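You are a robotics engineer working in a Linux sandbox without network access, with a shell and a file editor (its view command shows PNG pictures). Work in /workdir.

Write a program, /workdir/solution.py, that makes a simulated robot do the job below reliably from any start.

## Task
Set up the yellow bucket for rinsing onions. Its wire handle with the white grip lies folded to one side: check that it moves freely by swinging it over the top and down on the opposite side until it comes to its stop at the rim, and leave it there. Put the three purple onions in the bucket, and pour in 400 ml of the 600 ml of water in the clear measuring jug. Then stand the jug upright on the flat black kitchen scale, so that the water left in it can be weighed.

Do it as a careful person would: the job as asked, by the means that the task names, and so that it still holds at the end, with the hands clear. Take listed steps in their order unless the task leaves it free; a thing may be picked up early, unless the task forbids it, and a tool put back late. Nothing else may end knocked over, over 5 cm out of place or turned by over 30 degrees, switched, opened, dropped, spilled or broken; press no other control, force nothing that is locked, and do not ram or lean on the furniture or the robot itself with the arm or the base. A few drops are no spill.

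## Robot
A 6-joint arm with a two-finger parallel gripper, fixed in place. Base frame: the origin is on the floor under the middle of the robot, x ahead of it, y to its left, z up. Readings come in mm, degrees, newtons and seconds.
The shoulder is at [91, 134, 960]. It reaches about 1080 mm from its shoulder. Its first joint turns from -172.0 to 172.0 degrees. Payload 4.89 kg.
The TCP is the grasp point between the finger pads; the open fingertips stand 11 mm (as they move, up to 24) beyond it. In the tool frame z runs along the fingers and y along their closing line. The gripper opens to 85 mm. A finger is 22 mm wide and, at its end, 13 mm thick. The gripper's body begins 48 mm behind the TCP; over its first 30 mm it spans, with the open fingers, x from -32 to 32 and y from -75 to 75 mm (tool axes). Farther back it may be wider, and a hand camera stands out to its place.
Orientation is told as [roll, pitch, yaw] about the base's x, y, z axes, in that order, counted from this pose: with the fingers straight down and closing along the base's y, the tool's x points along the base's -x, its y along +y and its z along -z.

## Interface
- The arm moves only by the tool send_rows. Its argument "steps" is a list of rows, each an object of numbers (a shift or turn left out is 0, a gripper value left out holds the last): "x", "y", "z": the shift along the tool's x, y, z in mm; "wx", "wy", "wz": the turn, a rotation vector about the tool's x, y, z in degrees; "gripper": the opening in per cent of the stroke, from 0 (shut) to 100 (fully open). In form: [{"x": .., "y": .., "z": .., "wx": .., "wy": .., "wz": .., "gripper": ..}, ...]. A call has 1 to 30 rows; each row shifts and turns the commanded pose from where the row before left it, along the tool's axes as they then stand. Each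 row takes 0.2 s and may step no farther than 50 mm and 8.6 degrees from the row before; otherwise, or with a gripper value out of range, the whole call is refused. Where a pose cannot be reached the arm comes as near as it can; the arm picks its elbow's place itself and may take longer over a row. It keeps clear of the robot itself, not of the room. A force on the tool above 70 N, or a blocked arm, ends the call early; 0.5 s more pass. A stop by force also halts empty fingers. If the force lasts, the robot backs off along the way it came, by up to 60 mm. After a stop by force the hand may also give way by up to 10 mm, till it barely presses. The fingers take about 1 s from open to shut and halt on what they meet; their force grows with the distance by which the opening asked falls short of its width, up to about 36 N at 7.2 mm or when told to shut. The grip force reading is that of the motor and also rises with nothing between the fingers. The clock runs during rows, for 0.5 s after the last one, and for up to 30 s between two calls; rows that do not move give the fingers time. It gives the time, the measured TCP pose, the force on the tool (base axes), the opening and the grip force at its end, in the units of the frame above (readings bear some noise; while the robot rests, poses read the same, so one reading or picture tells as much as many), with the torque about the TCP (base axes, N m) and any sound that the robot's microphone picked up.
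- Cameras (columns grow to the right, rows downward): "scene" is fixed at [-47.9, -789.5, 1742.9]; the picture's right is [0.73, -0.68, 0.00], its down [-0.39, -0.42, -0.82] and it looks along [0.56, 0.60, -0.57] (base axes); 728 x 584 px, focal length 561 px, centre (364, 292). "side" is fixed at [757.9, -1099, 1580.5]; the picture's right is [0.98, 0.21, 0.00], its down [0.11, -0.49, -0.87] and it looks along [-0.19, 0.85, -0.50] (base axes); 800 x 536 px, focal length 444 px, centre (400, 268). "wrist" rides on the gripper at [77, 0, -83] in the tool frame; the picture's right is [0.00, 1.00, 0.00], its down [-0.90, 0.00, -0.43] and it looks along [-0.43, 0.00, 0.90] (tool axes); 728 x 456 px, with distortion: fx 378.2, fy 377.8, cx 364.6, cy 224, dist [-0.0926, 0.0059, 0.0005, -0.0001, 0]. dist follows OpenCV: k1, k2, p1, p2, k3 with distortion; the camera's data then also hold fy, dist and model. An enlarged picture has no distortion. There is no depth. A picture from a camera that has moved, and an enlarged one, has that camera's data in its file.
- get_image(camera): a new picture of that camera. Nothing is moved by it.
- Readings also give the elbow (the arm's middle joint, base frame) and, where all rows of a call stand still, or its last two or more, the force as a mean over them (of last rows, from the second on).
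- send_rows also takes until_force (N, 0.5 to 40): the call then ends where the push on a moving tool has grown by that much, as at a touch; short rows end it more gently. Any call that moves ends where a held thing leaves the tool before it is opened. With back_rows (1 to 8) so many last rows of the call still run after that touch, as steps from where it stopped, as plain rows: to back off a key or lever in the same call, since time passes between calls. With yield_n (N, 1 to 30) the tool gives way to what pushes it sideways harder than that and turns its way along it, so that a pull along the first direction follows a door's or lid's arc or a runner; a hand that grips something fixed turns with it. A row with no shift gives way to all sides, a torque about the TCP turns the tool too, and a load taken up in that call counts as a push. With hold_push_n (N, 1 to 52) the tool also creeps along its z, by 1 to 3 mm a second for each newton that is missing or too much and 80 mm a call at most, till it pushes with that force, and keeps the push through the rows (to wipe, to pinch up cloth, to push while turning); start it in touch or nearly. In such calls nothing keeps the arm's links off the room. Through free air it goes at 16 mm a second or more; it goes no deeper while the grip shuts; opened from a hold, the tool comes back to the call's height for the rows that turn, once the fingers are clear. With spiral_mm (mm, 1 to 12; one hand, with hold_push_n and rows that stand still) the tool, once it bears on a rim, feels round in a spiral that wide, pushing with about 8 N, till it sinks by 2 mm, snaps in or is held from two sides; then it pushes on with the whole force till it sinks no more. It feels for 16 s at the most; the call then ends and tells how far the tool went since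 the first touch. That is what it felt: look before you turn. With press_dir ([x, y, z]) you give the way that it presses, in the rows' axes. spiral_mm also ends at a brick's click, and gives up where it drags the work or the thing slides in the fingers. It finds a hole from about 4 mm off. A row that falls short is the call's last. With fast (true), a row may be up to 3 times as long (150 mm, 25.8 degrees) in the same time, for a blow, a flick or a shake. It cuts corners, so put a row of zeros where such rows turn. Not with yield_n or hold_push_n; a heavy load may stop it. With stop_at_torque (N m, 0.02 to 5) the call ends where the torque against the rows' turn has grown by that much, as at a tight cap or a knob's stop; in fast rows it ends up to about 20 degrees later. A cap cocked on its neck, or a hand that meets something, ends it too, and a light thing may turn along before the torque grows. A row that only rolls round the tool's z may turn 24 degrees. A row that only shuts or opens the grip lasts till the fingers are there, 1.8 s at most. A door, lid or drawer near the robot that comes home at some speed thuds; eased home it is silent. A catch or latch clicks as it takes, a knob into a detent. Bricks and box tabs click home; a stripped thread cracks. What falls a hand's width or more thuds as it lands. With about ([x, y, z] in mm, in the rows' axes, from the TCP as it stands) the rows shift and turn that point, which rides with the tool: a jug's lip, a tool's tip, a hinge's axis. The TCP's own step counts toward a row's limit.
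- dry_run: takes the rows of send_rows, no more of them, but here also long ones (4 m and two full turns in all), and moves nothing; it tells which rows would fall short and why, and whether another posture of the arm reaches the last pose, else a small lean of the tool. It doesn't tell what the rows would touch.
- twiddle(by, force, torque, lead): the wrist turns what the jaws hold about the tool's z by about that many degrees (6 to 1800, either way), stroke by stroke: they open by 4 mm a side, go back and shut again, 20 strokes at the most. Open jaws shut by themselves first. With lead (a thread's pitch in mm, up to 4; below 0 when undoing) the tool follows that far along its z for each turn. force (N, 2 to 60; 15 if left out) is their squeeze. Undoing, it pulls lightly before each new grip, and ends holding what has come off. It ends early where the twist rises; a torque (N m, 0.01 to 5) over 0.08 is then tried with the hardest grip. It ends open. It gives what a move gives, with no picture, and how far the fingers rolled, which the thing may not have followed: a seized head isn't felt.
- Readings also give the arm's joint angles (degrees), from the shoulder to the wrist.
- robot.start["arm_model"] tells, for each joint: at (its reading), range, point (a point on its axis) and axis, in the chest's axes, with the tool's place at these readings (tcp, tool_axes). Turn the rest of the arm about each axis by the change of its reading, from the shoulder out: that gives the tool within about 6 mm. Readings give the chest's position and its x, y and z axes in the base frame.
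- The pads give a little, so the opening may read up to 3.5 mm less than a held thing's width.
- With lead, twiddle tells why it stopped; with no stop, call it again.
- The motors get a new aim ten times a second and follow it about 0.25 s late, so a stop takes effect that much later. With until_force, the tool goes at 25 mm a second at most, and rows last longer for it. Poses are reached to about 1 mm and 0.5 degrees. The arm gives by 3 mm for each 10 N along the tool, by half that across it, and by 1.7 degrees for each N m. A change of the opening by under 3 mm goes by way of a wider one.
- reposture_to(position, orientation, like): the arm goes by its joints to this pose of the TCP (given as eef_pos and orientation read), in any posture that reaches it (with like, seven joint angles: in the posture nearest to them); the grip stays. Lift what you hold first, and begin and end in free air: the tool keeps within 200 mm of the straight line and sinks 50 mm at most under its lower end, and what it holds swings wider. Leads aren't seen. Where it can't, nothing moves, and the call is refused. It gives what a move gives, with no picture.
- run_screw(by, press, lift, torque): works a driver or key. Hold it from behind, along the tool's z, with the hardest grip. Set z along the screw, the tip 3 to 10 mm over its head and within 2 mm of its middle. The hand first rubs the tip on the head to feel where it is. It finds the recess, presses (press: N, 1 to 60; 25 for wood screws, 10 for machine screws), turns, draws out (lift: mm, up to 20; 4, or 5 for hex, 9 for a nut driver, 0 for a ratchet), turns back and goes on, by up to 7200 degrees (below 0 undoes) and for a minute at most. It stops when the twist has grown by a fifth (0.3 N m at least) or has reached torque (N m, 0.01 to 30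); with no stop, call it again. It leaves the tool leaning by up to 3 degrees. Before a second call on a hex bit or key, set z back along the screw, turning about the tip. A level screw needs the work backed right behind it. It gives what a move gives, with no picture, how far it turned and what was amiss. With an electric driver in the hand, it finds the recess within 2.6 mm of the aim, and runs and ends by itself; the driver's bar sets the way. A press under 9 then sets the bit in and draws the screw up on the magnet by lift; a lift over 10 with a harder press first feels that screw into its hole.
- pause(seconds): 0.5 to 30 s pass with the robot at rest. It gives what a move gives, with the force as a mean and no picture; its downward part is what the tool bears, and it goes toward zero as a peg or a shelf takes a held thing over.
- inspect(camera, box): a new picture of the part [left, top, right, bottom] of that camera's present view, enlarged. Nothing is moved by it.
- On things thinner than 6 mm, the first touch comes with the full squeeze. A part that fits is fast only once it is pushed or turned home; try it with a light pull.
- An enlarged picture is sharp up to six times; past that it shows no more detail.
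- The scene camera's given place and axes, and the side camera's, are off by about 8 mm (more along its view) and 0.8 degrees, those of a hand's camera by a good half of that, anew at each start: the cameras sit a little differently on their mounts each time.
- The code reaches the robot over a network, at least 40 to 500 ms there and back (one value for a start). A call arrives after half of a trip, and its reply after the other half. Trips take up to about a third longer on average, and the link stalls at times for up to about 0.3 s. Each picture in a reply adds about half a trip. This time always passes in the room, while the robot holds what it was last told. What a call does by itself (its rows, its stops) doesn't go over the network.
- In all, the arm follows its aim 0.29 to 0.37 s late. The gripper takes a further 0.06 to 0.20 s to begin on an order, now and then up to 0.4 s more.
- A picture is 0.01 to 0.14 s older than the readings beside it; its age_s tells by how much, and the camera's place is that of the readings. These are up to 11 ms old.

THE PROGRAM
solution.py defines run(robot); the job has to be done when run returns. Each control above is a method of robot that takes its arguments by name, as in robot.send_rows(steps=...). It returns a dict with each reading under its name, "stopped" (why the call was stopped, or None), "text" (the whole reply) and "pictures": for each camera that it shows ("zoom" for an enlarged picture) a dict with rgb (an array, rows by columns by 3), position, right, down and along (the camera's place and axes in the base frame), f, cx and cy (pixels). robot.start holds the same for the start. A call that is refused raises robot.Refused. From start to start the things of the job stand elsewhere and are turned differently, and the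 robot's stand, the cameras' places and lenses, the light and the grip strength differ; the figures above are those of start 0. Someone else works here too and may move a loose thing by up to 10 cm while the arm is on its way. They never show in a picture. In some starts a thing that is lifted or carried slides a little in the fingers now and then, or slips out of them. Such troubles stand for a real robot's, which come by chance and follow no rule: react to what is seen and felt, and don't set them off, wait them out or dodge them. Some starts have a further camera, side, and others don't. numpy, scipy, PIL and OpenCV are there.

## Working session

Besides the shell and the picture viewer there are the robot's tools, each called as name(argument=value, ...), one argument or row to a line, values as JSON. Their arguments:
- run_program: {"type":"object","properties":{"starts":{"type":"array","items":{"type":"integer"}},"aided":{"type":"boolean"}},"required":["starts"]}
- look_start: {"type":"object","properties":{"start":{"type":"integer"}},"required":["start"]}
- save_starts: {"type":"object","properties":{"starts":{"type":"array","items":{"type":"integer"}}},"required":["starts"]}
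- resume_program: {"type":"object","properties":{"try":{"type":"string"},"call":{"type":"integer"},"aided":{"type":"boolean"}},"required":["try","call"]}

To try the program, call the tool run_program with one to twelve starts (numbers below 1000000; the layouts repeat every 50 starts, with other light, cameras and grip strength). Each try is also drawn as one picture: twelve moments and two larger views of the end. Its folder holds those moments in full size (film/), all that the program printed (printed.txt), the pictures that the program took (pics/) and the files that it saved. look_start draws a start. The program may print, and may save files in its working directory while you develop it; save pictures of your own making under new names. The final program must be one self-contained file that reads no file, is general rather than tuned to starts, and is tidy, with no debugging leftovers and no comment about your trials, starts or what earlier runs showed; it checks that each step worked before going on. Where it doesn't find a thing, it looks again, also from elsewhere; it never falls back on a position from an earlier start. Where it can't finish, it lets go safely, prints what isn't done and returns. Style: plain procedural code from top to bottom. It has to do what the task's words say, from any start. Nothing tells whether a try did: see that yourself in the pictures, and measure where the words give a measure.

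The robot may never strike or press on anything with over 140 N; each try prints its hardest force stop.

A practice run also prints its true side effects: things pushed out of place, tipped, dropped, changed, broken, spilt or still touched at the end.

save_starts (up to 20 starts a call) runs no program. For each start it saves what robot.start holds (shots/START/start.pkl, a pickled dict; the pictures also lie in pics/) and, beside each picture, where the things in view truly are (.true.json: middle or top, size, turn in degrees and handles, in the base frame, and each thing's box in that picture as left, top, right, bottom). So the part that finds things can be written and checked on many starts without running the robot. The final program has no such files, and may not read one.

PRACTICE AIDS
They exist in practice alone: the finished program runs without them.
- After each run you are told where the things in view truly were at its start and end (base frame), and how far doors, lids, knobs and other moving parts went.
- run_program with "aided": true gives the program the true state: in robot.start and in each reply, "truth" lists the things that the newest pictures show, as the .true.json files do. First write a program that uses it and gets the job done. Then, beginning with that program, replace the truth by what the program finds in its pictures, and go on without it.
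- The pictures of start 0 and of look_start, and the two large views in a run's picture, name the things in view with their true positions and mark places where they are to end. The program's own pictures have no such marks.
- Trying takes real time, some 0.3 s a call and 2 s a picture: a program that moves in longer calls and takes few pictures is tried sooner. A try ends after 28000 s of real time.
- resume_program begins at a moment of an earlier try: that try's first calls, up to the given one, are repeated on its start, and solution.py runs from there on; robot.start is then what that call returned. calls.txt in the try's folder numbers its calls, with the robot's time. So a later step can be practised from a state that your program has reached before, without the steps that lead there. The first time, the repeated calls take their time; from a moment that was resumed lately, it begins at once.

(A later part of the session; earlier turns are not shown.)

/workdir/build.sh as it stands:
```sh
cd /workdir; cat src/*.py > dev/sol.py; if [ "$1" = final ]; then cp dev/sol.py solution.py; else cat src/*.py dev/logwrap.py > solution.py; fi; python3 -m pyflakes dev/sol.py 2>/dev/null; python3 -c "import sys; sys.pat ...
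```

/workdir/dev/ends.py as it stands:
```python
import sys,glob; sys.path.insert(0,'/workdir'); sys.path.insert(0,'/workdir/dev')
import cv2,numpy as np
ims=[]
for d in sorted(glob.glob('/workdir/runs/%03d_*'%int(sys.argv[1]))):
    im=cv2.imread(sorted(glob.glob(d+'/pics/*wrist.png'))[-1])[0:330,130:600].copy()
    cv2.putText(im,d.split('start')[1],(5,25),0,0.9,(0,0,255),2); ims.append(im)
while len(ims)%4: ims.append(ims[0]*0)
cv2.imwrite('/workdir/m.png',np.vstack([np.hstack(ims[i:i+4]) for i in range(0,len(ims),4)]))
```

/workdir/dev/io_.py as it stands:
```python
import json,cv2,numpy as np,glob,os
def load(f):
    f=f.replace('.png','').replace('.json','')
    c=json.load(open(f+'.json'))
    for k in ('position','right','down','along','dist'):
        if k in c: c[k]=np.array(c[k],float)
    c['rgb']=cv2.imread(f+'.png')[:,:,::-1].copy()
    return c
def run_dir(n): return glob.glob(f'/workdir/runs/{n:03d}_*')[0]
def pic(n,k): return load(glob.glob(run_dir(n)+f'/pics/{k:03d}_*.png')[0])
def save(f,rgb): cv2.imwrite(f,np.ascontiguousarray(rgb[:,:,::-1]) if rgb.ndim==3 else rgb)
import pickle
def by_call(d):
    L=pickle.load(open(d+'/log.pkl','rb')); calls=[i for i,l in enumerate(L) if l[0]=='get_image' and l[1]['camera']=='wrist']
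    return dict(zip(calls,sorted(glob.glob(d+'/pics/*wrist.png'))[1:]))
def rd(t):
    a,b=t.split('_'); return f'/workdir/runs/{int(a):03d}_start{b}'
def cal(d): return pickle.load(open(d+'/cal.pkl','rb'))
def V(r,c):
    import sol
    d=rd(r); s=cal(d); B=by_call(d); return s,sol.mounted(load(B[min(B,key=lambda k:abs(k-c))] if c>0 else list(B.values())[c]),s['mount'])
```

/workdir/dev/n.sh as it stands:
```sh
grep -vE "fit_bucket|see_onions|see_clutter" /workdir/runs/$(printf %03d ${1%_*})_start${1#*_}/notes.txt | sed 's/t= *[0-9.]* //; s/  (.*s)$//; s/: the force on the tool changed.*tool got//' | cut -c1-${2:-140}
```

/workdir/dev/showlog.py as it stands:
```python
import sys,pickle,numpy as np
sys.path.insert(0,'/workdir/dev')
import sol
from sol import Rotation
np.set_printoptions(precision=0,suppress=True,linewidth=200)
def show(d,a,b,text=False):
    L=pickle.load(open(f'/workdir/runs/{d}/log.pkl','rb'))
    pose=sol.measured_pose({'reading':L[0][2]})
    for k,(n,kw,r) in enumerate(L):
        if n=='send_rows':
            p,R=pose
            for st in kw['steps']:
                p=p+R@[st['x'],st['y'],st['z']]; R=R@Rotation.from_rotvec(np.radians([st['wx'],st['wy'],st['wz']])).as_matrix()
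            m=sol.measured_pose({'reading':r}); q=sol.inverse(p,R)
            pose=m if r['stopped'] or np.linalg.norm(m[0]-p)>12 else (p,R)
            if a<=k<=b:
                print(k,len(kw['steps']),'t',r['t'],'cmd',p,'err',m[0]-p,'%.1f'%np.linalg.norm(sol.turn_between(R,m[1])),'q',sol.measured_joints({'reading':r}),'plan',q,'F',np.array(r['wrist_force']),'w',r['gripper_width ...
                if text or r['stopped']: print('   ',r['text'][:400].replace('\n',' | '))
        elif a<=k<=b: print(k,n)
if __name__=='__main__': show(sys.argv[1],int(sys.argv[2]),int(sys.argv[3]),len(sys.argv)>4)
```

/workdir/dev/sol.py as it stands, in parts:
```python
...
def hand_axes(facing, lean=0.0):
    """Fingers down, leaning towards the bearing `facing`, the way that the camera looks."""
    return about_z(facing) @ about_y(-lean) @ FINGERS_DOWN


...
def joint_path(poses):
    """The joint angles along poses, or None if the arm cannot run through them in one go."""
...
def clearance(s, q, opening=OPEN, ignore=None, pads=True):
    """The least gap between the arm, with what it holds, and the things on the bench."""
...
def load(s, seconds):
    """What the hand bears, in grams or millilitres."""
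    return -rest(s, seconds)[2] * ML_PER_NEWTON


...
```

```bash
cd /workdir; ls runs/045_start437 runs/045_start437/pics; cat runs/045_start437/calls.txt | awk '{printf "%s:%s:%s ",$1,$2,substr($4,1,4)}'; echo; cat dev/v.py; cat dev/mkexp.py
```

```text
runs/045_start437:
calls.txt
film
film.png
pics
printed.txt
solution.py

runs/045_start437/pics:
000_scene.json
000_scene.png
000_side.json
000_side.png
000_wrist.json
000_wrist.png
003_wrist.json
003_wrist.png
007_wrist.json
007_wrist.png
011_wrist.json
011_wrist.png
015_wrist.json
015_wrist.png
019_wrist.json
019_wrist.png
023_wrist.json
023_wrist.png
027_wrist.json
027_wrist.png
031_wrist.json
031_wrist.png
036_wrist.json
036_wrist.png
047_wrist.json
047_wrist.png
056_wrist.json
056_wrist.png
060_wrist.json
060_wrist.png
064_wrist.json
064_wrist.png
067_wrist.json
067_wrist.png
074_wrist.json
074_wrist.png
082_wrist.json
082_wrist.png
085_wrist.json
085_wrist.png
089_wrist.json
089_wrist.png
095_wrist.json
095_wrist.png
102_wrist.json
102_wrist.png
106_wrist.json
106_wrist.png
114_wrist.json
114_wrist.png
117_wrist.json
117_wrist.png
125_wrist.json
125_wrist.png
129_wrist.json
129_wrist.png
136_wrist.json
136_wrist.png
140_wrist.json
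140_wrist.png
147_wrist.json
147_wrist.png
151_wrist.json
151_wrist.png
158_wrist.json
158_wrist.png
162_wrist.json
162_wrist.png
169_wrist.json
169_wrist.png
173_wrist.json
173_wrist.png
180_wrist.json
180_wrist.png
184_wrist.json
184_wrist.png
191_wrist.json
191_wrist.png
194_wrist.json
194_wrist.png
202_wrist.json
202_wrist.png
205_wrist.json
205_wrist.png
1:2.5:send 2:4.0:paus 3:4.3:get_ 4:8.4:send 5:9.7:paus 6:10.1:get_ 7:13.9:send 8:15.2:paus 9:15.6:get_ 10:19.6:send 11:20.9:paus 12:21.2:get_ 13:24.8:send 14:26.1:paus 15:26.4:get_ 16:31.9:send 17:33.2:paus 18:33.5:get_ 19:58.4:send 20:59.7:paus 21:60.0:get_ 22:71.3:send 23:72.7:paus 24:73.0:get_ 25:74.4:send 26:80.6:send 27:81.9:paus 28:82.4:get_ 29:84.0:send 30:86.6:send 31:87.7:send 32:93.3:send 33:94.5:send 34:100.3:send 35:101.6:paus 36:102.0:get_ 37:103.8:send 38:108.6:send 39:109.8:send 40:114.1:send 41:120.4:send 42:121.7:paus 43:122.0:get_ 44:127.7:send 45:129.1:paus 46:129.4:get_ 47:133.7:send 48:135.0:paus 49:135.4:get_ 50:138.6:send 51:139.9:paus 52:140.2:get_ 53:142.8:send 54:145.6:send 55:154.3:send 56:155.7:paus 57:156.1:get_ 58:167.1:send 59:168.8:send 60:172.0:send 61:178.8:send 62:180.2:paus 63:180.6:get_ 64:184.6:send 65:186.0:paus 66:186.3:get_ 67:189.6:send 68:190.9:paus 69:191.3:get_ 70:193.8:send 71:196.6:send 72:204.5:send 73:205.8:paus 74:206.2:get_ 75:216.9:send 76:218.5:send 77:221.4:send 78:226.9:send 79:228.3:paus 80:228.7:get_ 81:232.8:send 82:234.3:paus 83:234.7:get_ 84:238.0:send 85:239.2:send 86:241.9:send 87:243.1:send 88:244.5:send 89:245.9:paus 90:246.2:get_ 91:250.4:send 92:251.8:paus 93:252.1:get_ 94:255.5:send 95:256.7:send 96:259.5:send 97:260.6:send 98:262.1:send 99:263.5:paus 100:263.8:get_ 101:268.1:send 102:269.4:paus 103:269.7:get_ 104:273.1:send 105:274.3:send 106:277.1:send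 107:278.2:send 108:279.7:send 109:281.1:paus 110:281.4:get_ 111:285.6:send 112:286.9:paus 113:287.2:get_ 114:290.6:send 115:291.8:send 116:294.5:send 117:295.6:send 118:297.1:send 119:298.4:paus 120:298.8:get_ 121:302.9:send 122:304.2:paus 123:304.6:get_ 124:308.0:send 125:309.1:send 126:311.9:send 127:313.0:send 128:314.3:send 129:315.7:paus 130:316.0:get_ 131:320.2:send 132:321.5:paus 133:321.9:get_ 134:325.3:send 135:326.5:send 136:329.2:send 137:330.4:send 138:331.9:send 139:333.2:paus 140:333.5:get_ 141:337.7:send 142:339.0:paus 143:339.4:get_ 144:343.0:send 145:344.2:send 146:346.9:send 147:348.1:send 148:349.5:send 149:350.9:paus 150:351.2:get_ 151:355.4:send 152:356.7:paus 153:357.0:get_ 154:360.5:send 155:361.7:send 156:364.4:send 157:365.6:send 158:366.9:send 159:368.3:paus 160:368.6:get_ 161:372.8:send 162:374.1:paus 163:374.5:get_ 164:377.9:send 165:379.0:send 166:381.8:send 167:383.0:send 168:384.4:send 169:385.7:paus 170:386.1:get_ 171:390.1:send 172:391.5:paus 173:391.8:get_ 174:395.3:send 175:396.4:send 176:399.3:send 177:400.4:send 178:401.8:paus 179:402.9:send 180:406.4:send 
import sys; sys.path.insert(0,'/workdir/dev'); sys.path.insert(0,'/workdir')
import os
if os.path.exists("/workdir/m.png"): os.remove("/workdir/m.png")
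import io_,mont
fs=[]
for a in sys.argv[3:]:
    r,cs=a.split(':'); B=io_.by_call(io_.rd(r)); fs+=[B[min(B,key=lambda k:abs(k-int(c)))] if int(c)>0 else list(B.values())[int(c)] for c in cs.split(',')]
mont.mont(fs,'/workdir/m.png',int(sys.argv[1]),int(sys.argv[2]))
"""usage: mkexp.py RUN_START call body.py : builds solution.py for a resume with the state of that run"""
import sys,re,pickle,numpy as np
sys.path.insert(0,'/workdir/dev'); import io_,glob
d=io_.rd(sys.argv[1]); call=int(sys.argv[2]); c=io_.cal(d)
N=[l for l in open(d+'/notes.txt') if int(l.split()[0])<=call+1]
def last(name):
    for l in N[::-1]:
        m=re.search(name+r' -> \[*(\[[-0-9., ]+\])',l)
        if m: return m.group(1)
fac=[l for l in N if 'best_bearing' in l]; fac=fac[-1].split('->')[1].split()[0] if fac else 'None'
st=f'''
def state(robot):
    A=np.array
    return {{'robot':robot,'reading':robot.start,'mount':A({c['mount'].tolist()}),'bench':{c['bench']},'wood':A({c['wood'].tolist()}),
      'bucket':{{'foot':A({last('fit_bucket')}),'spout':None}},'jug':{{'foot':A({last('see_jug')}),'facing':{fac}}},'pan':A({last('see_scale')}),'display':A([-1.,0,0]),'onions':[],'clutter':None,'held':None}}
'''
src=''.join(open(f).read() for f in sorted(glob.glob('/workdir/src/*.py')))
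open('/workdir/solution.py','w').write(src+st+open(sys.argv[3]).read()+open('/workdir/dev/logwrap.py').read())
print(st)
```

View /workdir/runs/045_start437/film.png

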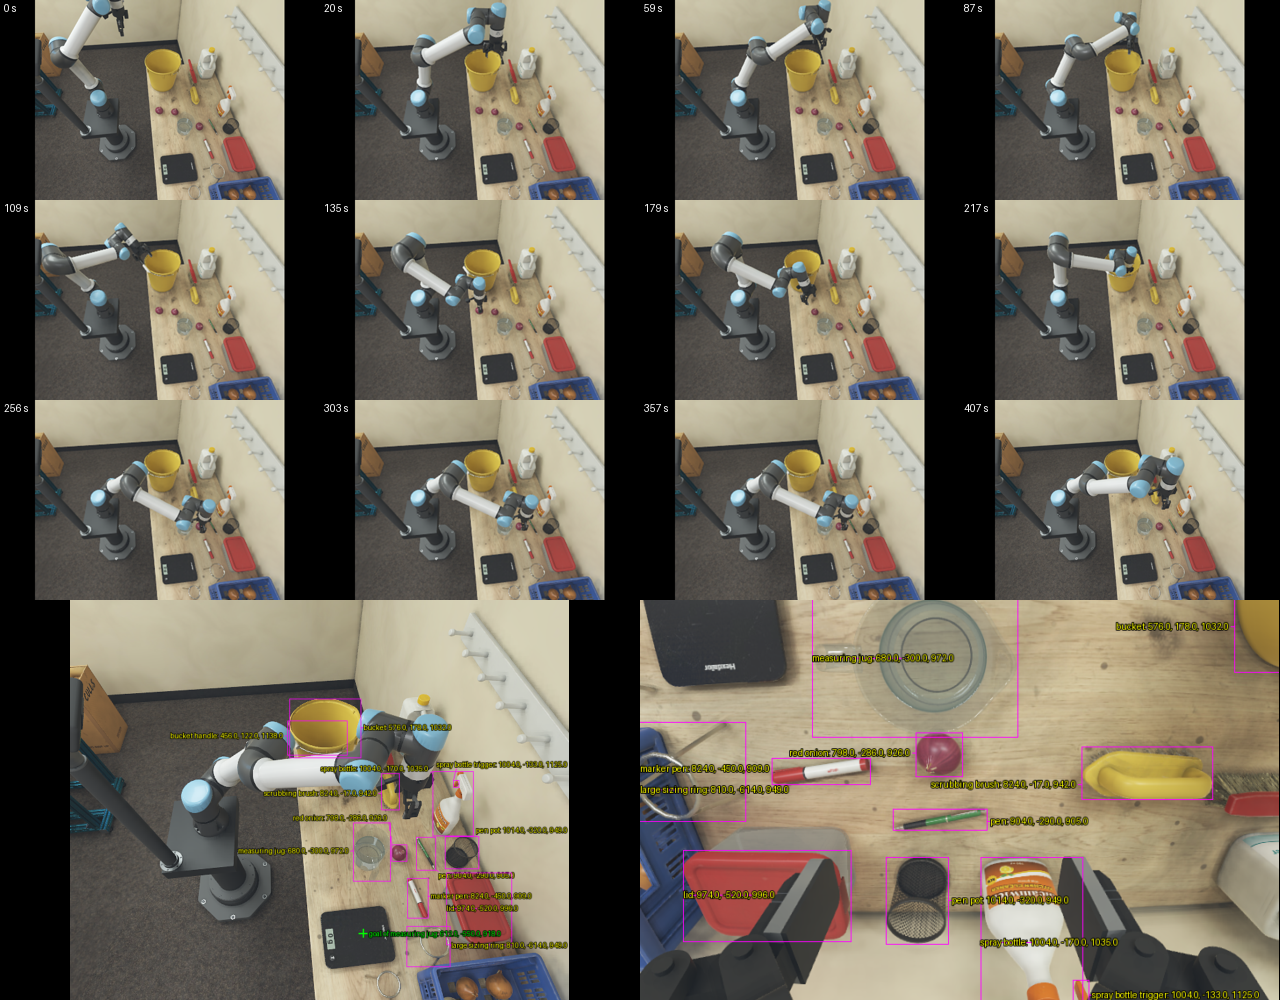

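View /workdir/runs/045_start444/film.png

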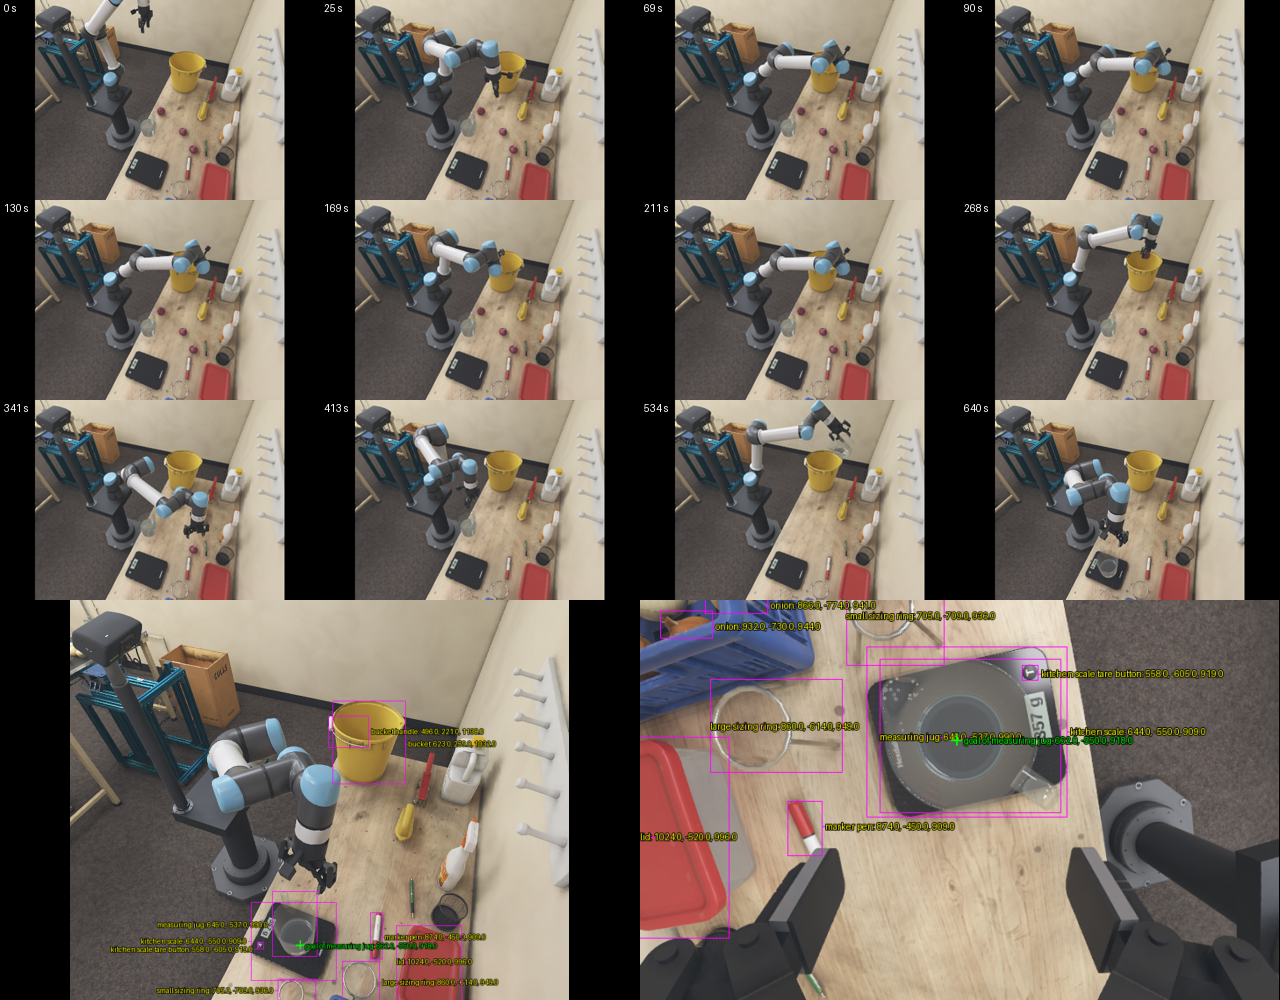

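```bash
cd /workdir && sh build.sh && python3 dev/ends.py 45 && cat runs/045_start444/calls.txt | awk '{printf "%s:%s:%s ",$1,$2,substr($4,1,4)}' | cut -c1-1800; python3 - <<'EOF'
import json,glob
for f in sorted(glob.glob('/workdir/runs/045_start437/pics/*_wrist.json'))[20:34]:
    j=json.load(open(f)); print(f[-14:], {k:(j[k]) for k in ('position','along','right')})
EOF
```

```text
1:2.5:send 2:3.8:paus 3:4.0:get_ 4:7.8:send 5:9.1:paus 6:9.3:get_ 7:13.0:send 8:14.2:paus 9:14.5:get_ 10:18.4:send 11:19.6:paus 12:19.9:get_ 13:23.3:send 14:24.6:paus 15:24.8:get_ 16:30.1:send 17:31.4:paus 18:31.6:get_ 19:54.0:send 20:55.3:paus 21:55.5:get_ 22:58.0:send 23:59.2:paus 24:59.5:get_ 25:69.2:send 26:70.5:paus 27:70.7:get_ 28:72.2:send 29:78.0:send 30:79.2:paus 31:79.5:get_ 32:81.2:send 33:83.4:send 34:84.4:send 35:89.7:send 36:90.8:send 37:95.8:send 38:97.1:paus 39:97.3:get_ 40:99.4:send 41:104.0:send 42:105.0:send 43:109.3:send 44:114.4:send 45:115.6:paus 46:115.9:get_ 47:118.3:send 48:119.6:paus 49:119.8:get_ 50:129.6:send 51:130.9:paus 52:131.1:get_ 53:132.4:send 54:138.3:send 55:139.5:paus 56:139.8:get_ 57:141.0:send 58:143.3:send 59:144.3:send 60:149.6:send 61:150.6:send 62:155.7:send 63:156.9:paus 64:157.2:get_ 65:159.1:send 66:163.7:send 67:164.7:send 68:169.0:send 69:174.2:send 70:175.4:paus 71:175.7:get_ 72:178.1:send 73:179.3:paus 74:179.6:get_ 75:189.9:send 76:191.1:paus 77:191.4:get_ 78:192.7:send 79:198.6:send 80:199.8:paus 81:200.1:get_ 82:201.4:send 83:203.7:send 84:204.7:send 85:210.1:send 86:211.2:send 87:216.4:send 88:217.8:paus 89:218.0:get_ 90:219.9:send 91:224.5:send 92:225.5:send 93:229.8:send 94:235.0:send 95:236.2:paus 96:236.5:get_ 97:242.9:send 98:244.2:paus 99:244.4:get_ 100:248.4:send 101:249.7:paus 102:249.9:get_ 103:253.0:send 104:254.3:paus 105:254.6:get_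 106:256.9:send 107:259.6:send 108:268.0:send 109:269.3:paus 110:269.5:get_ 111:280.5:send 112:281.9:send 113:284.9:send 114:292.0:send 115:293.2:paus 116:293.5:get_ 117:297.4:send 118:298.6:paus 119:298.9:get_ 120:302.0:send 121:303.3:paus 122:303.5:get_ 123:306.1:send 124:308.7:send 125:317.8:send 126:319.1:paus 127:319.3:get_ 128:329.6:send 129:331.3:send 130:334.1:send 131:
102_wrist.json {'position': [722.5, -283.9, 1139.6], 'along': [0.4264, 0.0021, -0.9045], 'right': [-0.0027, 1.0, 0.0012]}
106_wrist.json {'position': [721.4, -287.0, 1066.3], 'along': [0.4264, 0.0019, -0.9045], 'right': [-0.0026, 1.0, 0.0009]}
114_wrist.json {'position': [718.2, -285.7, 1140.4], 'along': [0.4341, 0.0011, -0.9009], 'right': [-0.0026, 1.0, 0.0]}
117_wrist.json {'position': [719.5, -287.0, 1065.2], 'along': [0.4341, 0.0012, -0.9009], 'right': [-0.0026, 1.0, 0.0002]}
125_wrist.json {'position': [719.1, -285.0, 1141.1], 'along': [0.4343, -0.0026, -0.9008], 'right': [0.0062, 1.0, 0.0001]}
129_wrist.json {'position': [718.8, -286.1, 1065.8], 'along': [0.434, -0.0026, -0.9009], 'right': [0.0062, 1.0, 0.0001]}
136_wrist.json {'position': [718.7, -286.2, 1140.7], 'along': [0.4314, -0.0006, -0.9022], 'right': [-0.002, 1.0, -0.0015]}
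140_wrist.json {'position': [719.3, -287.4, 1066.2], 'along': [0.4313, -0.001, -0.9022], 'right': [-0.0021, 1.0, -0.002]}
147_wrist.json {'position': [718.4, -285.7, 1141.3], 'along': [0.4312, -0.0009, -0.9023], 'right': [-0.0021, 1.0, -0.002]}
151_wrist.json {'position': [719.0, -287.3, 1065.2], 'along': [0.4314, -0.0008, -0.9022], 'right': [-0.0021, 1.0, -0.0018]}
158_wrist.json {'position': [718.9, -285.6, 1141.3], 'along': [0.4325, -0.0016, -0.9017], 'right': [-0.0018, 1.0, -0.0027]}
162_wrist.json {'position': [719.9, -287.0, 1065.6], 'along': [0.4326, -0.0017, -0.9016], 'right': [-0.0019, 1.0, -0.0028]}
169_wrist.json {'position': [719.0, -286.9, 1141.1], 'along': [0.4326, -0.0019, -0.9017], 'right': [-0.002, 1.0, -0.003]}
173_wrist.json {'position': [719.2, -286.0, 1065.1], 'along': [0.4325, -0.0016, -0.9016], 'right': [-0.0021, 1.0, -0.0028]}
```

View /workdir/m.png

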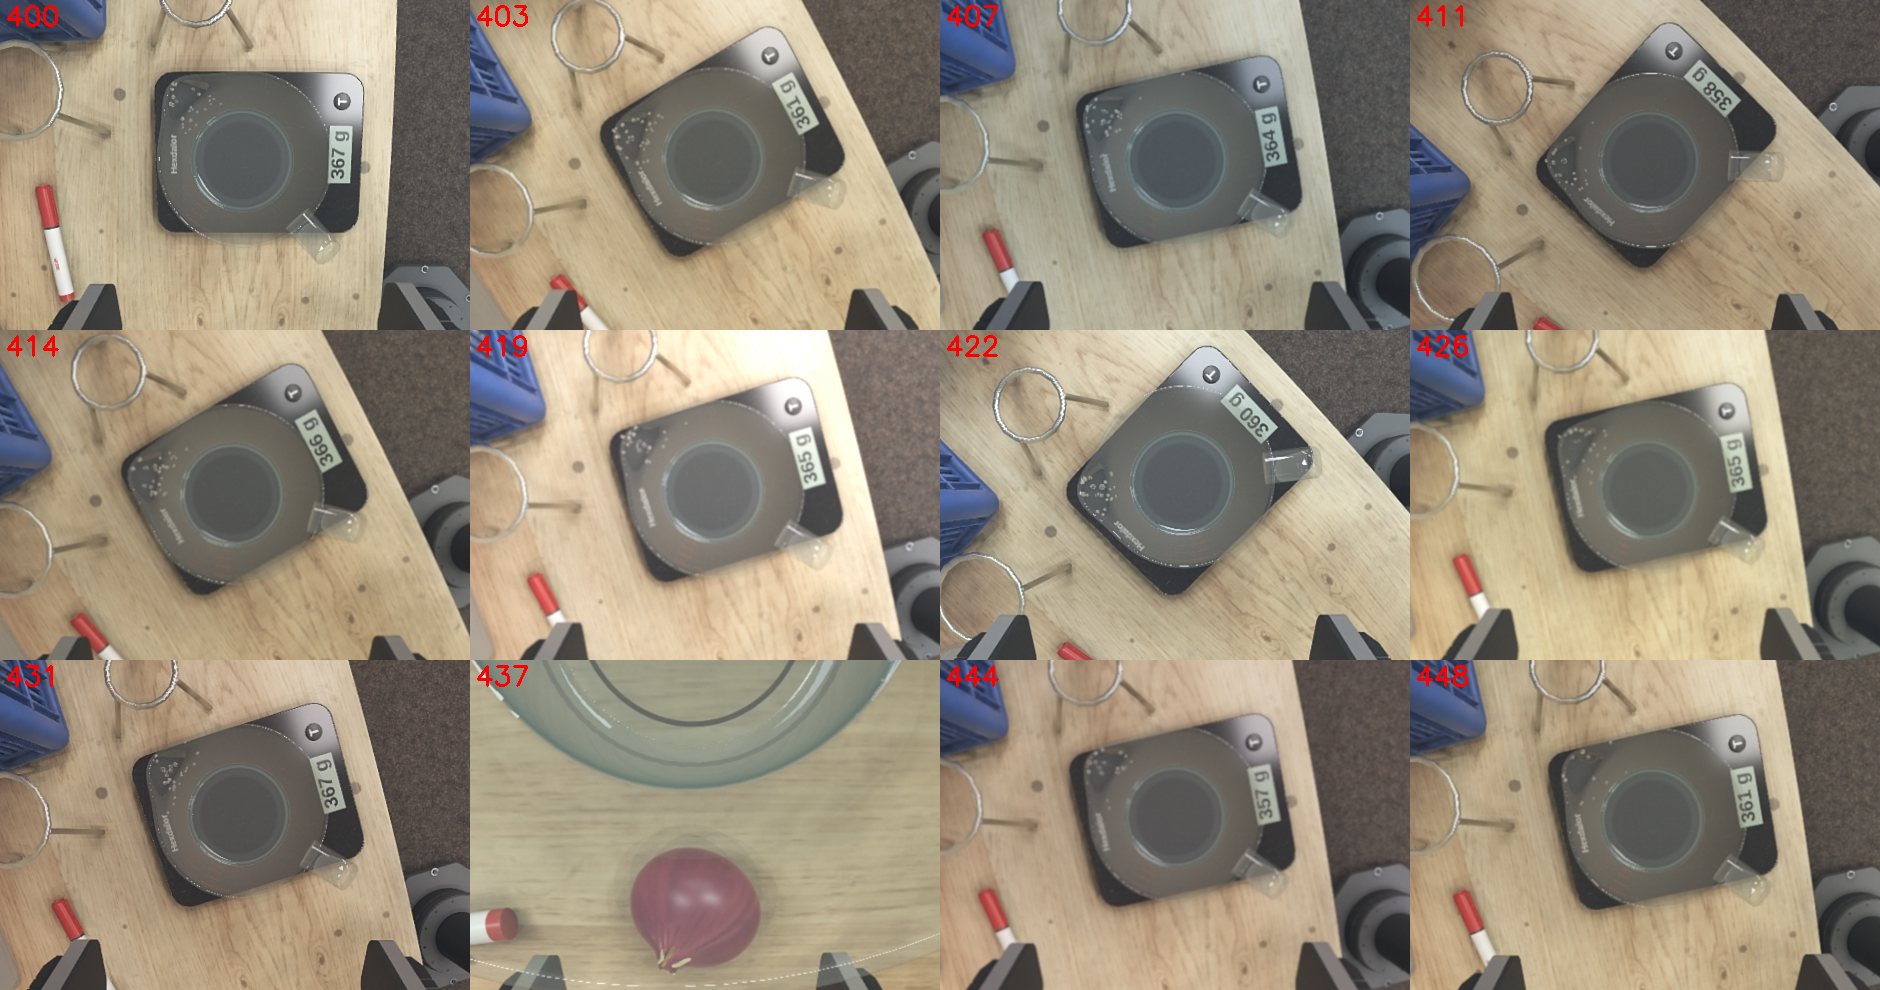

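run_program(
  starts=[437,444],
)

```text
start 437: the program ran to its end; ended at 420 s after 187 calls; force stops 0; side effects: none; picture: runs/046_start437/film.png
truly, at the start (base frame, mm): bucket handle middle [699.0, 236.0, 1138.0], turned to -93.0 degrees (shut 93.0, open -93.0); red onion middle [518.0, -120.0, 932.0], turned 20.0 degrees; bucket middle [578.0, 181.0, 1032.0], turned -65.0 degrees; red onion middle [638.0, -144.0, 931.0], turned -163.0 degrees; red onion middle [798.0, -286.0, 926.0], turned -128.0 degrees; measuring jug middle [680.0, -301.0, 972.0], turned -92.0 degrees; kitchen scale pan top [612.0, -550.0, 918.0], turned -90.0 degrees
truly, at the end (base frame, mm): bucket handle middle [456.0, 123.0, 1138.0], turned to 93.0 degrees (shut 93.0, open -93.0); red onion middle [582.0, 186.0, 936.0], turned 64.0 degrees; bucket middle [577.0, 178.0, 1032.0], turned -65.0 degrees; red onion middle [614.0, 132.0, 934.0], turned -110.0 degrees; red onion middle [591.0, 161.0, 980.0], turned -73.0 degrees; measuring jug middle [680.0, -301.0, 972.0], turned -92.0 degrees; kitchen scale pan top [612.0, -550.0, 918.0], turned -90.0 degrees; hand brush middle [859.0, 250.0, 939.0], turned -90.0 degrees; lid middle [994.0, 270.0, 1160.0], turned -90.0 degrees; scrubbing brush middle [824.0, -17.0, 942.0], turned -90.0 degrees
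truly, parts that move: bucket handle turns from 93 (shut) to -93 (open) degrees: -93 at the start, -93 to 93 on the way, 93 at the end; kitchen scale tare button slides from 0 (shut) to 2 (open) mm: -0 at the start, -0 to -0 on the way, -0 at the end; spray bottle trigger turns from 0 (shut) to 20 (open) degrees: -0 at the start, -0 to -0 on the way, -0 at the end; left packing bench drawer slides from 0 (shut) to 415 (open) mm: 0 at the start, 0 to 0 on the way, 0 at the end
Not done: put the onions in the bucket, pour the water, stand the jug on the scale. Why: an onion could not be taken.

start 444: the program ran to its end; ended at 664 s after 243 calls; force stops 0; side effects: none; picture: runs/046_start444/film.png
truly, at the start (base frame, mm): bucket handle middle [776.0, 297.0, 1138.0], turned to -93.0 degrees (shut 93.0, open -93.0); red onion middle [573.0, -120.0, 932.0], turned -125.0 degrees; bucket middle [651.0, 253.0, 1032.0], turned -71.0 degrees; red onion middle [780.0, -232.0, 931.0], turned -167.0 degrees; red onion middle [878.0, -334.0, 926.0], turned -7.0 degrees; measuring jug middle [548.0, -285.0, 972.0], turned 88.0 degrees; kitchen scale pan top [662.0, -550.0, 918.0], turned -90.0 degrees
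truly, at the end (base frame, mm): bucket handle middle [507.0, 219.0, 1138.0], turned to 93.0 degrees (shut 93.0, open -93.0); red onion middle [643.0, 260.0, 936.0], turned -88.0 degrees; bucket middle [634.0, 258.0, 1032.0], turned -73.0 degrees; red onion middle [709.0, 268.0, 926.0], turned -36.0 degrees; red onion middle [675.0, 270.0, 975.0], turned 42.0 degrees; measuring jug middle [644.0, -537.0, 990.0], turned 133.0 degrees; kitchen scale pan top [662.0, -550.0, 918.0], turned -90.0 degrees; kitchen scale middle [644.0, -550.0, 909.0], turned -90.0 degrees; large sizing ring middle [860.0, -614.0, 949.0], turned 0.0 degrees; small sizing ring middle [705.0, -709.0, 936.0], turned 0.0 degrees; kitchen scale tare button middle [558.0, -605.0, 919.0], slid to -0.0 (shut 0.0, open 2.0); marker pen middle [874.0, -450.0, 909.0], turned -82.0 degrees; lid middle [1024.0, -520.0, 996.0], turned -90.0 degrees; onion middle [866.0, -774.0, 941.0], turned 0.0 degrees; onion middle [932.0, -730.0, 944.0], turned 0.0 degrees
truly, parts that move: bucket handle turns from 93 (shut) to -93 (open) degrees: -93 at the start, -93 to 93 on the way, 93 at the end; kitchen scale tare button slides from 0 (shut) to 2 (open) mm: -0 at the start, -0 to -0 on the way, -0 at the end; spray bottle trigger turns from 0 (shut) to 20 (open) degrees: -0 at the start, -0 to -0 on the way, -0 at the end; left packing bench drawer slides from 0 (shut) to 415 (open) mm: 0 at the start, 0 to 0 on the way, 0 at the end
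The job is done; 408 ml were poured.
```

```bash
cd /workdir && sh dev/n.sh 46_437 | tail -62 | cut -c1-200; python3 dev/showlog.py 046_start437 78 90 | cut -c1-330
```

```text
  83 onion_in_place -> True
  84 STOP stopped in row 5 at [794.4, -286.3, 937.9] gap 85.2
  86 take_onion -> False
  90 see_onion_at -> [795.7, -285.9, 930.0]
  90 onion_in_place -> True
  93 see_onion_at -> [794.9, -285.7, 930.0]
  93 onion_in_place -> True
  94 STOP stopped in row 5 at [794.6, -284.8, 937.9] gap 85.2
  96 take_onion -> False
 100 see_onion_at -> [795.8, -286.1, 930.0]
 100 onion_in_place -> True
 103 see_onion_at -> [795.2, -285.7, 930.0]
 103 onion_in_place -> True
 104 STOP stopped in row 5 at [794.5, -285.9, 937.9] gap 85.2
 106 take_onion -> False
 110 see_onion_at -> [795.8, -285.9, 930.0]
 110 onion_in_place -> True
 113 see_onion_at -> [795.1, -285.7, 930.0]
 113 onion_in_place -> True
 114 STOP stopped in row 5 at [795.6, -285.5, 938.2] gap 85.2
 116 take_onion -> False
 120 see_onion_at -> [795.8, -286.1, 930.0]
 120 onion_in_place -> True
 123 see_onion_at -> [794.8, -285.8, 930.0]
 123 onion_in_place -> True
 124 STOP stopped in row 5 at [793.8, -285.4, 937.5] gap 85.2
 126 take_onion -> False
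 130 see_onion_at -> [795.9, -285.9, 930.0]
 130 onion_in_place -> True
 133 see_onion_at -> [795.0, -285.8, 930.0]
 133 onion_in_place -> True
 134 STOP stopped in row 5 at [794.5, -284.5, 938.1] gap 85.2
 136 take_onion -> False
 140 see_onion_at -> [795.7, -286.1, 930.0]
 140 onion_in_place -> True
 143 see_onion_at -> [794.9, -285.8, 930.0]
 143 onion_in_place -> True
 144 STOP stopped in row 5 at [794.5, -285.7, 937.9] gap 85.2
 146 take_onion -> False
 150 see_onion_at -> [795.8, -285.8, 930.0]
 150 onion_in_place -> True
 153 see_onion_at -> [795.2, -285.8, 930.0]
 153 onion_in_place -> True
 154 STOP stopped in row 5 at [795.6, -286.3, 938.0] gap 85.2
 156 take_onion -> False
 160 see_onion_at -> [795.9, -285.8, 930.0]
 160 onion_in_place -> True
 163 see_onion_at -> [795.1, -285.5, 930.0]
 163 onion_in_place -> True
 164 STOP stopped in row 5 at [795.2, -286.5, 938.2] gap 85.2
 166 take_onion -> False
 170 see_onion_at -> [799.3, -284.1, 930.0]
 170 onion_in_place -> True
 173 see_onion_at -> [800.1, -283.0, 930.0]
 173 onion_in_place -> True
 176 see_onion_at -> [801.7, -282.2, 930.0]
 176 onion_in_place -> True
 178 take_onion -> True
 178 plan_release -> [[589.6, 168.1, 975.0],arr]
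 181 bucket_in_place -> True
 182 STOP stopped in row 14 at [590.9, 168.7, 991.0] gap 56.2
 184 lay_onion_in_bucket -> True
78 19 t 211.5 cmd [ 797. -285. 1060.] err [-2. -1. -1.] 0.2 q [-31.  42.  44.  86.  90. -31.] plan [-31.  43.  43.  86.  90. -31.] F [0. 0. 0.] w 85.2 None
79 pause
80 get_image
81 6 t 217.4 cmd [ 798. -285.  986.] err [-2. -0. -1.] 0.2 q [-31.  43.  54.  96.  90. -31.] plan [-31.  43.  53.  96.  90. -31.] F [0. 0. 0.] w 85.2 None
82 pause
83 get_image
84 5 t 222.4 cmd [ 797. -286.  933.] err [-2. -1.  5.] 0.3 q [-31.  44.  59. 103.  90. -31.] plan [-31.  44.  59. 103.  90. -31.] F [-0.  0.  0.] w 85.2 stopped in row 5: the force on the tool changed by as much as was asked; the commanded pose now lies on the row's line, as far along as the tool got
    t: 222.4 | eef_pos: [794.4, -286.3, 937.9] | orientation: [-0.1, 0.2, -0.2] | wrist_force: [-0.3, 0.5, 0.5] | wrist_torque: [-0.04, 0.01, -0.03] | gripper_width: 85.2 | gripper_force: 0.0 | joint angles: [-31.0, 43.9, 0.0, 58.7, 102.6, 90.2, -30.8] | elbow: [315.4, -148.9, 1266.5] | joints allow a turn about the tool's z of:
85 1 t 223.5 cmd [ 794. -286.  938.] err [ 0. -0.  0.] 0.1 q [-31.  44.  59. 103.  90. -31.] plan [-31.  44.  59. 103.  90. -31.] F [-0. -0.  2.] w 85.2 None
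86 9 t 226.3 cmd [ 798. -285. 1060.] err [ 0. -1. -1.] 0.1 q [-31.  43.  43.  86.  90. -31.] plan [-31.  43.  43.  85.  90. -31.] F [-0. -0.  1.] w 85.2 None
87 1 t 227.4 cmd [ 798. -285. 1060.] err [-0. -1. -0.] 0.1 q [-31.  43.  43.  85.  90. -31.] plan [-31.  43.  43.  85.  90. -31.] F [-1.  1.  0.] w 85.2 None
88 1 t 228.8 cmd [ 795. -285. 1060.] err [ 1. -1. -0.] 0.2 q [-31.  42.  43.  86.  90. -31.] plan [-31.  42.  44.  86.  90. -31.] F [ 0. -1. -0.] w 85.2 None
89 pause
90 get_image
```

```bash
cd /workdir && sh dev/n.sh 46_444 | head -70 | cut -c1-200; ls -d runs/*start44 runs/*start[0-9]44 runs/*94 runs/*start37 runs/*[0-9]37 runs/*87 2>/dev/null
```

```text
  18 calibrate -> True
  18 see_bucket -> [[648.6, 252.2, 899.5],18.8]
  18 see_scale -> [[659.0, -548.0, 918.5],[-1.0, -0.0, -0.0]]
  18 see_jug -> [545.5, -300.5, 899.5]
  18 best_bearing -> 89.6
  18 survey -> None
  21 bucket_in_place -> True
  21 see_grip -> False
  21 see_bare_wall -> True
  24 see_free_mouth -> True
  24 find_grip -> 0
  24 plan_swing -> {spot:-30,roll:1,sway:48}
  27 bucket_in_place -> True
  31 bucket_in_place -> True
  39 bucket_in_place -> True
  43 carry_handle_over -> True
  46 bucket_in_place -> True
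  46 see_grip -> False
  46 see_bare_wall -> True
  49 see_free_mouth -> True
  49 find_grip -> 0
  49 plan_swing -> {spot:-30,roll:1,sway:48}
  52 bucket_in_place -> True
  56 bucket_in_place -> True
  64 bucket_in_place -> True
  68 carry_handle_over -> True
  71 bucket_in_place -> True
  71 see_grip -> True
  71 find_grip -> 180
  74 see_onion_at -> [571.1, -118.1, 929.5]
  74 onion_in_place -> True
  77 see_onion_at -> [570.9, -117.0, 929.5]
  77 onion_in_place -> True
  80 see_onion_at -> [570.4, -116.4, 929.5]
  80 onion_in_place -> True
  82 take_onion -> True
  82 plan_release -> [[645.4, 252.5, 974.5],arr]
  85 bucket_in_place -> True
  88 lay_onion_in_bucket -> True
  91 see_onion_at -> [777.4, -230.0, 929.5]
  91 onion_in_place -> True
  94 see_onion_at -> [776.8, -229.5, 929.5]
  94 onion_in_place -> True
  97 see_onion_at -> [776.1, -228.0, 929.5]
  97 onion_in_place -> True
  99 take_onion -> True
  99 plan_release -> [[646.1, 253.1, 974.5],arr]
 102 bucket_in_place -> True
 103 STOP stopped in row 14 at [647.7, 251.6, 1001.2] gap 56.0
 105 lay_onion_in_bucket -> True
 108 see_onion_at -> [874.9, -331.9, 929.5]
 108 onion_in_place -> True
 111 see_onion_at -> [874.5, -330.9, 929.5]
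 111 onion_in_place -> True
 114 see_onion_at -> [873.1, -329.5, 929.5]
 114 onion_in_place -> True
 116 take_onion -> True
 116 plan_release -> [[646.5, 253.3, 974.5],arr]
 119 bucket_in_place -> True
 120 STOP stopped in row 14 at [646.1, 252.9, 995.4] gap 59.0
 122 lay_onion_in_bucket -> True
 125 see_bucket -> [[632.6, 258.6, 899.5],17.7]
 128 see_bucket -> [[633.3, 258.1, 899.5],17.4]
 128 count_onions_in_bucket -> 2
 162 find_onions -> False
 166 see_jug -> [545.5, -300.5, 899.5]
 169 see_jug -> [545.5, -300.5, 899.5]
 172 see_jug -> [545.5, -300.5, 899.5]
 172 best_bearing -> 90.0
 172 find_jug -> None
runs/009_start44
runs/010_start44
runs/011_start44
runs/013_start44
runs/017_start44
runs/018_start44
runs/020_start44
runs/021_start44
runs/022_start44
runs/023_start44
runs/027_start44
runs/037_start244
runs/040_start337
runs/043_start44
runs/044_start44
runs/045_start437
runs/045_start444
runs/046_start437
runs/046_start444
```

```bash
cd /workdir && cat dev/io_.py; ls dev; cat dev/plan_sw.py
```

```text
import json,cv2,numpy as np,glob,os
def load(f):
    f=f.replace('.png','').replace('.json','')
    c=json.load(open(f+'.json'))
    for k in ('position','right','down','along','dist'):
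        if k in c: c[k]=np.array(c[k],float)
    c['rgb']=cv2.imread(f+'.png')[:,:,::-1].copy()
    return c
def run_dir(n): return glob.glob(f'/workdir/runs/{n:03d}_*')[0]
def pic(n,k): return load(glob.glob(run_dir(n)+f'/pics/{k:03d}_*.png')[0])
def save(f,rgb): cv2.imwrite(f,np.ascontiguousarray(rgb[:,:,::-1]) if rgb.ndim==3 else rgb)
import pickle
def by_call(d):
    L=pickle.load(open(d+'/log.pkl','rb')); calls=[i for i,l in enumerate(L) if l[0]=='get_image' and l[1]['camera']=='wrist']
    return dict(zip(calls,sorted(glob.glob(d+'/pics/*wrist.png'))[1:]))
def rd(t):
    a,b=t.split('_'); return f'/workdir/runs/{int(a):03d}_start{b}'
def cal(d): return pickle.load(open(d+'/cal.pkl','rb'))
def V(r,c):
    import sol
    d=rd(r); s=cal(d); B=by_call(d); return s,sol.mounted(load(B[min(B,key=lambda k:abs(k-c))] if c>0 else list(B.values())[c]),s['mount'])
aided1.py
aided2.py
aided3.py
aided4.py
allow.npy
cal5.npy
calib_all.py
clr.py
clr2.py
core0.py
dbg_b.py
dbg_b2.py
dbg_c.py
dbg_col.py
dbg_h.py
dbg_jug.py
dbg_jug2.py
dbg_jug3.py
dbg_o.py
dbg_o2.py
dbg_o3.py
dbg_s.py
e1.py
e2.py
e3.py
e4.py
e5.py
e6.py
e7.py
e8.py
ends.py
final_045.py
good_037.py
good_041.py
inject.py
inject2.py
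io_.py
kin.py
lib.py
logwrap.py
mkexp.py
mv.py
n.sh
odd.sh
overlay.py
plan_all.py
plan_jug.py
plan_sw.py
planswing.py
probe1.py
prof.py
rimfit.py
routes.py
selfc.py
selfc2.py
selfc3.py
showlog.py
slice.py
slides.py
slides2.py
sol.py
sol_old.py
src_037
src_041
src_043
t_b.py
t_h.py
t_held.py
t_on.py
t_on2.py
t_wood.py
test_see.py
truthdata.py
v.py
vis0.py
import sys; sys.path.insert(0,'/workdir/dev')
import numpy as np,sol,truthdata
from multiprocessing import Pool
def one(a):
    st,D,ang=a
    s=truthdata.things(st); s['bucket']['foot']+=D*sol.heading(ang)
    try: p=sol.plan_swing(s,[]); return None if abs(p['sway'])<30 and abs(p['spot'])<40 else f"{a} {p['spot']} {p['roll']} {p['sway']}"
    except sol.Unfinished: return f"{a} NOSWING {s['bucket']['foot'][:2].round()} {s['bucket']['facing']:.0f}"
if __name__=='__main__':
    with Pool(2) as P:
        for r in P.imap(one,eval(sys.argv[1])):
            if r: print(r,flush=True)
```

```bash
cd /workdir && cat > dev/replay.py <<'EOF'
"""state(run, fn, nth) : replays a logged run and gives (s, args) at the nth call of a function"""
import sys; sys.path.insert(0,'/workdir/dev')
import pickle,importlib.util,io_,numpy as np,copy
class Halt(Exception): pass
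class Fake:
    class Refused(Exception): pass
    def __init__(self,d):
        self.L=pickle.load(open(d+'/log.pkl','rb')); self.B=io_.by_call(d); self.k=0; self.start=self.L[0][2]
    def __getattr__(self,name):
        def call(**kw):
            self.k+=1; n,_,r=self.L[self.k]
            assert n==name,(self.k,n,name)
            if n=='get_image': r=dict(r,pictures={'wrist':io_.load(self.B[self.k])})
            return r
        return call
def state(run,fn,nth=1):
    d=io_.rd(run); src=open(d+'/solution.py').read().split('\nimport pickle, traceback')[0]
    g={}; exec(src,g); f=g[fn]; n=[0]; out=[]
    def w(s,*a,**k):
        n[0]+=1
        if n[0]==nth: out.append((s,a)); raise Halt
        return f(s,*a,**k)
    g[fn]=w
    try: g['run'](Fake(d))
    except Halt: pass
    s,a=out[0]; s=dict(s); s['robot']=None
    return s,a
EOF
cat > /tmp/a.py <<'EOF'
import sys; sys.path.insert(0,'/workdir/dev')
import replay,pickle,sol,numpy as np,itertools
from sol import *
s,(onion,blocked)=replay.state('46_437','plan_onion_grasp',3)
pickle.dump((s,onion),open('/tmp/s437.pkl','wb'))
print(s['jug'],s['onions'],s['bucket'])
for lean, facing in itertools.product((0, 12, -12, 24, -24, 36), range(-180, 180, 15)):
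    axes = hand_axes(facing, lean)
    path = joint_path([(onion - back * axes[:, 2], axes) for back in (0, 40, 85, 130)])
    if path is None: print(lean,facing,'-',end=' | '); continue
    s2=dict(s,clutter=None)
    print(lean,facing,'h%.0f g%.0f nc%.0f'%(clearance(s,path[-1]),min(clearance(s,q,ignore=onion) for q in path),min(clearance(s2,q,ignore=onion) for q in path)),end=' | ')
EOF
python3 /tmp/a.py
```

```text
{'foot': array([ 680.5       , -287.        ,  899.96179942]), 'facing': None} [array([ 797.62621359, -285.05825243,  929.96179942])] {'foot': array([578.10286569, 177.79131799, 899.96179942]), 'spout': np.float64(25.245815085853824), 'facing': np.float64(25.245815085853824)}
0 -180 h12 g-46 nc-46 | 0 -165 h2 g-44 nc-44 | 0 -150 h-2 g-38 nc-38 | 0 -135 h-2 g-35 nc-35 | 0 -120 h-2 g-49 nc-49 | 0 -105 h-2 g-59 nc-59 | 0 -90 h-2 g-63 nc-63 | 0 -75 h-2 g-60 nc-60 | 0 -60 h-2 g-51 nc-51 | 0 -45 h-2 g-42 nc-42 | 0 -30 h-2 g-43 nc-43 | 0 -15 h0 g-43 nc-43 | 0 0 h12 g-43 nc-43 | 0 15 h2 g-43 nc-43 | 0 30 h-2 g-43 nc-43 | 0 45 h-2 g-43 nc-43 | 0 60 h-2 g-49 nc-49 | 0 75 h-2 g-59 nc-59 | 0 90 h-2 g-63 nc-63 | 0 105 h-2 g-60 nc-60 | 0 120 h-2 g-51 nc-51 | 0 135 h-2 g-37 nc-37 | 0 150 - | 0 165 h0 g-43 nc-43 | 12 -180 - | 12 -165 - | 12 -150 h-4 g-23 nc-23 | 12 -135 h-0 g-27 nc-27 | 12 -120 h-6 g-42 nc-42 | 12 -105 h-6 g-55 nc-55 | 12 -90 h-6 g-62 nc-62 | 12 -75 h-6 g-64 nc-64 | 12 -60 h-6 g-60 nc-60 | 12 -45 h-6 g-53 nc-53 | 12 -30 h-6 g-62 nc-62 | 12 -15 h-6 g-62 nc-62 | 12 0 h-6 g-62 nc-62 | 12 15 h-6 g-62 nc-62 | 12 30 h-6 g-62 nc-62 | 12 45 h-6 g-52 nc-52 | 12 60 h-6 g-59 nc-59 | 12 75 h-6 g-64 nc-64 | 12 90 h-6 g-63 nc-63 | 12 105 h-6 g-56 nc-56 | 12 120 - | 12 135 - | 12 150 - | 12 165 - | -12 -180 h-6 g-58 nc-58 | -12 -165 h-6 g-58 nc-58 | -12 -150 h-6 g-49 nc-49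 | -12 -135 h-6 g-52 nc-52 | -12 -120 h-6 g-59 nc-59 | -12 -105 h-6 g-64 nc-64 | -12 -90 h-6 g-63 nc-63 | -12 -75 h-6 g-56 nc-56 | -12 -60 - | -12 -45 - | -12 -30 - | -12 -15 - | -12 0 - | -12 15 - | -12 30 h-4 g-28 nc-28 | -12 45 h-0 g-28 nc-28 | -12 60 h-6 g-42 nc-42 | -12 75 h-6 g-55 nc-55 | -12 90 h-6 g-62 nc-62 | -12 105 h-6 g-64 nc-64 | -12 120 h-6 g-60 nc-60 | -12 135 h-6 g-53 nc-53 | -12 150 - | -12 165 h-6 g-58 nc-58 | 24 -180 - | 24 -165 - | 24 -150 - | 24 -135 - | 24 -120 h6 g-38 nc-38 | 24 -105 h-11 g-50 nc-50 | 24 -90 h-15 g-61 nc-61 | 24 -75 h-15 g-66 nc-66 | 24 -60 h-15 g-67 nc-67 | 24 -45 h-15 g-63 nc-63 | 24 -30 h-15 g-64 nc-64 | 24 -15 h-15 g-85 nc-85 | 24 0 h-15 g-85 nc-85 | 24 15 h-15 g-85 nc-85 | 24 30 h-15 g-68 nc-68 | 24 45 h-15 g-63 nc-63 | 24 60 h-15 g-67 nc-67 | 24 75 h-15 g-67 nc-67 | 24 90 - | 24 105 - | 24 120 - | 24 135 - | 24 150 - | 24 165 - | -24 -180 h-15 g-72 nc-72 | -24 -165 h-15 g-71 nc-71 | -24 -150 h-15 g-57 nc-57 | -24 -135 h-15 g-63 nc-63 | -24 -120 h-15 g-67 nc-67 | -24 -105 h-15 g-67 nc-67 | -24 -90 - | -24 -75 - | -24 -60 - | -24 -45 - | -24 -30 - | -24 -15 - | -24 0 - | -24 15 - | -24 30 - | -24 45 - | -24 60 h6 g-38 nc-38 | -24 75 h-11 g-50 nc-50 | -24 90 h-15 g-61 nc-61 | -24 105 h-15 g-66 nc-66 | -24 120 h-15 g-67 nc-67 | -24 135 h-15 g-63 nc-63 | -24 150 - | -24 165 h-15 g-70 nc-70 | 36 -180 - | 36 -165 - | 36 -150 - | 36 -135 - | 36 -120 h-35 g-39 nc-39 | 36 -105 h7 g-45 nc-45 | 36 -90 h-14 g-58 nc-58 | 36 -75 h-28 g-67 nc-67 | 36 -60 h-28 g-73 nc-73 | 36 -45 h-28 g-71 nc-71 | 36 -30 h-28 g-69 nc-69 | 36 -15 h-28 g-92 nc-92 | 36 0 h-28 g-110 nc-110 | 36 15 h-28 g-96 nc-96 | 36 30 h-28 g-68 nc-68 | 36 45 h-28 g-71 nc-71 | 36 60 h-28 g-73 nc-73 | 36 75 h-28 g-67 nc-67 | 36 90 - | 36 105 - | 36 120 - | 36 135 - | 36 150 - |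 36 165 - | 
```

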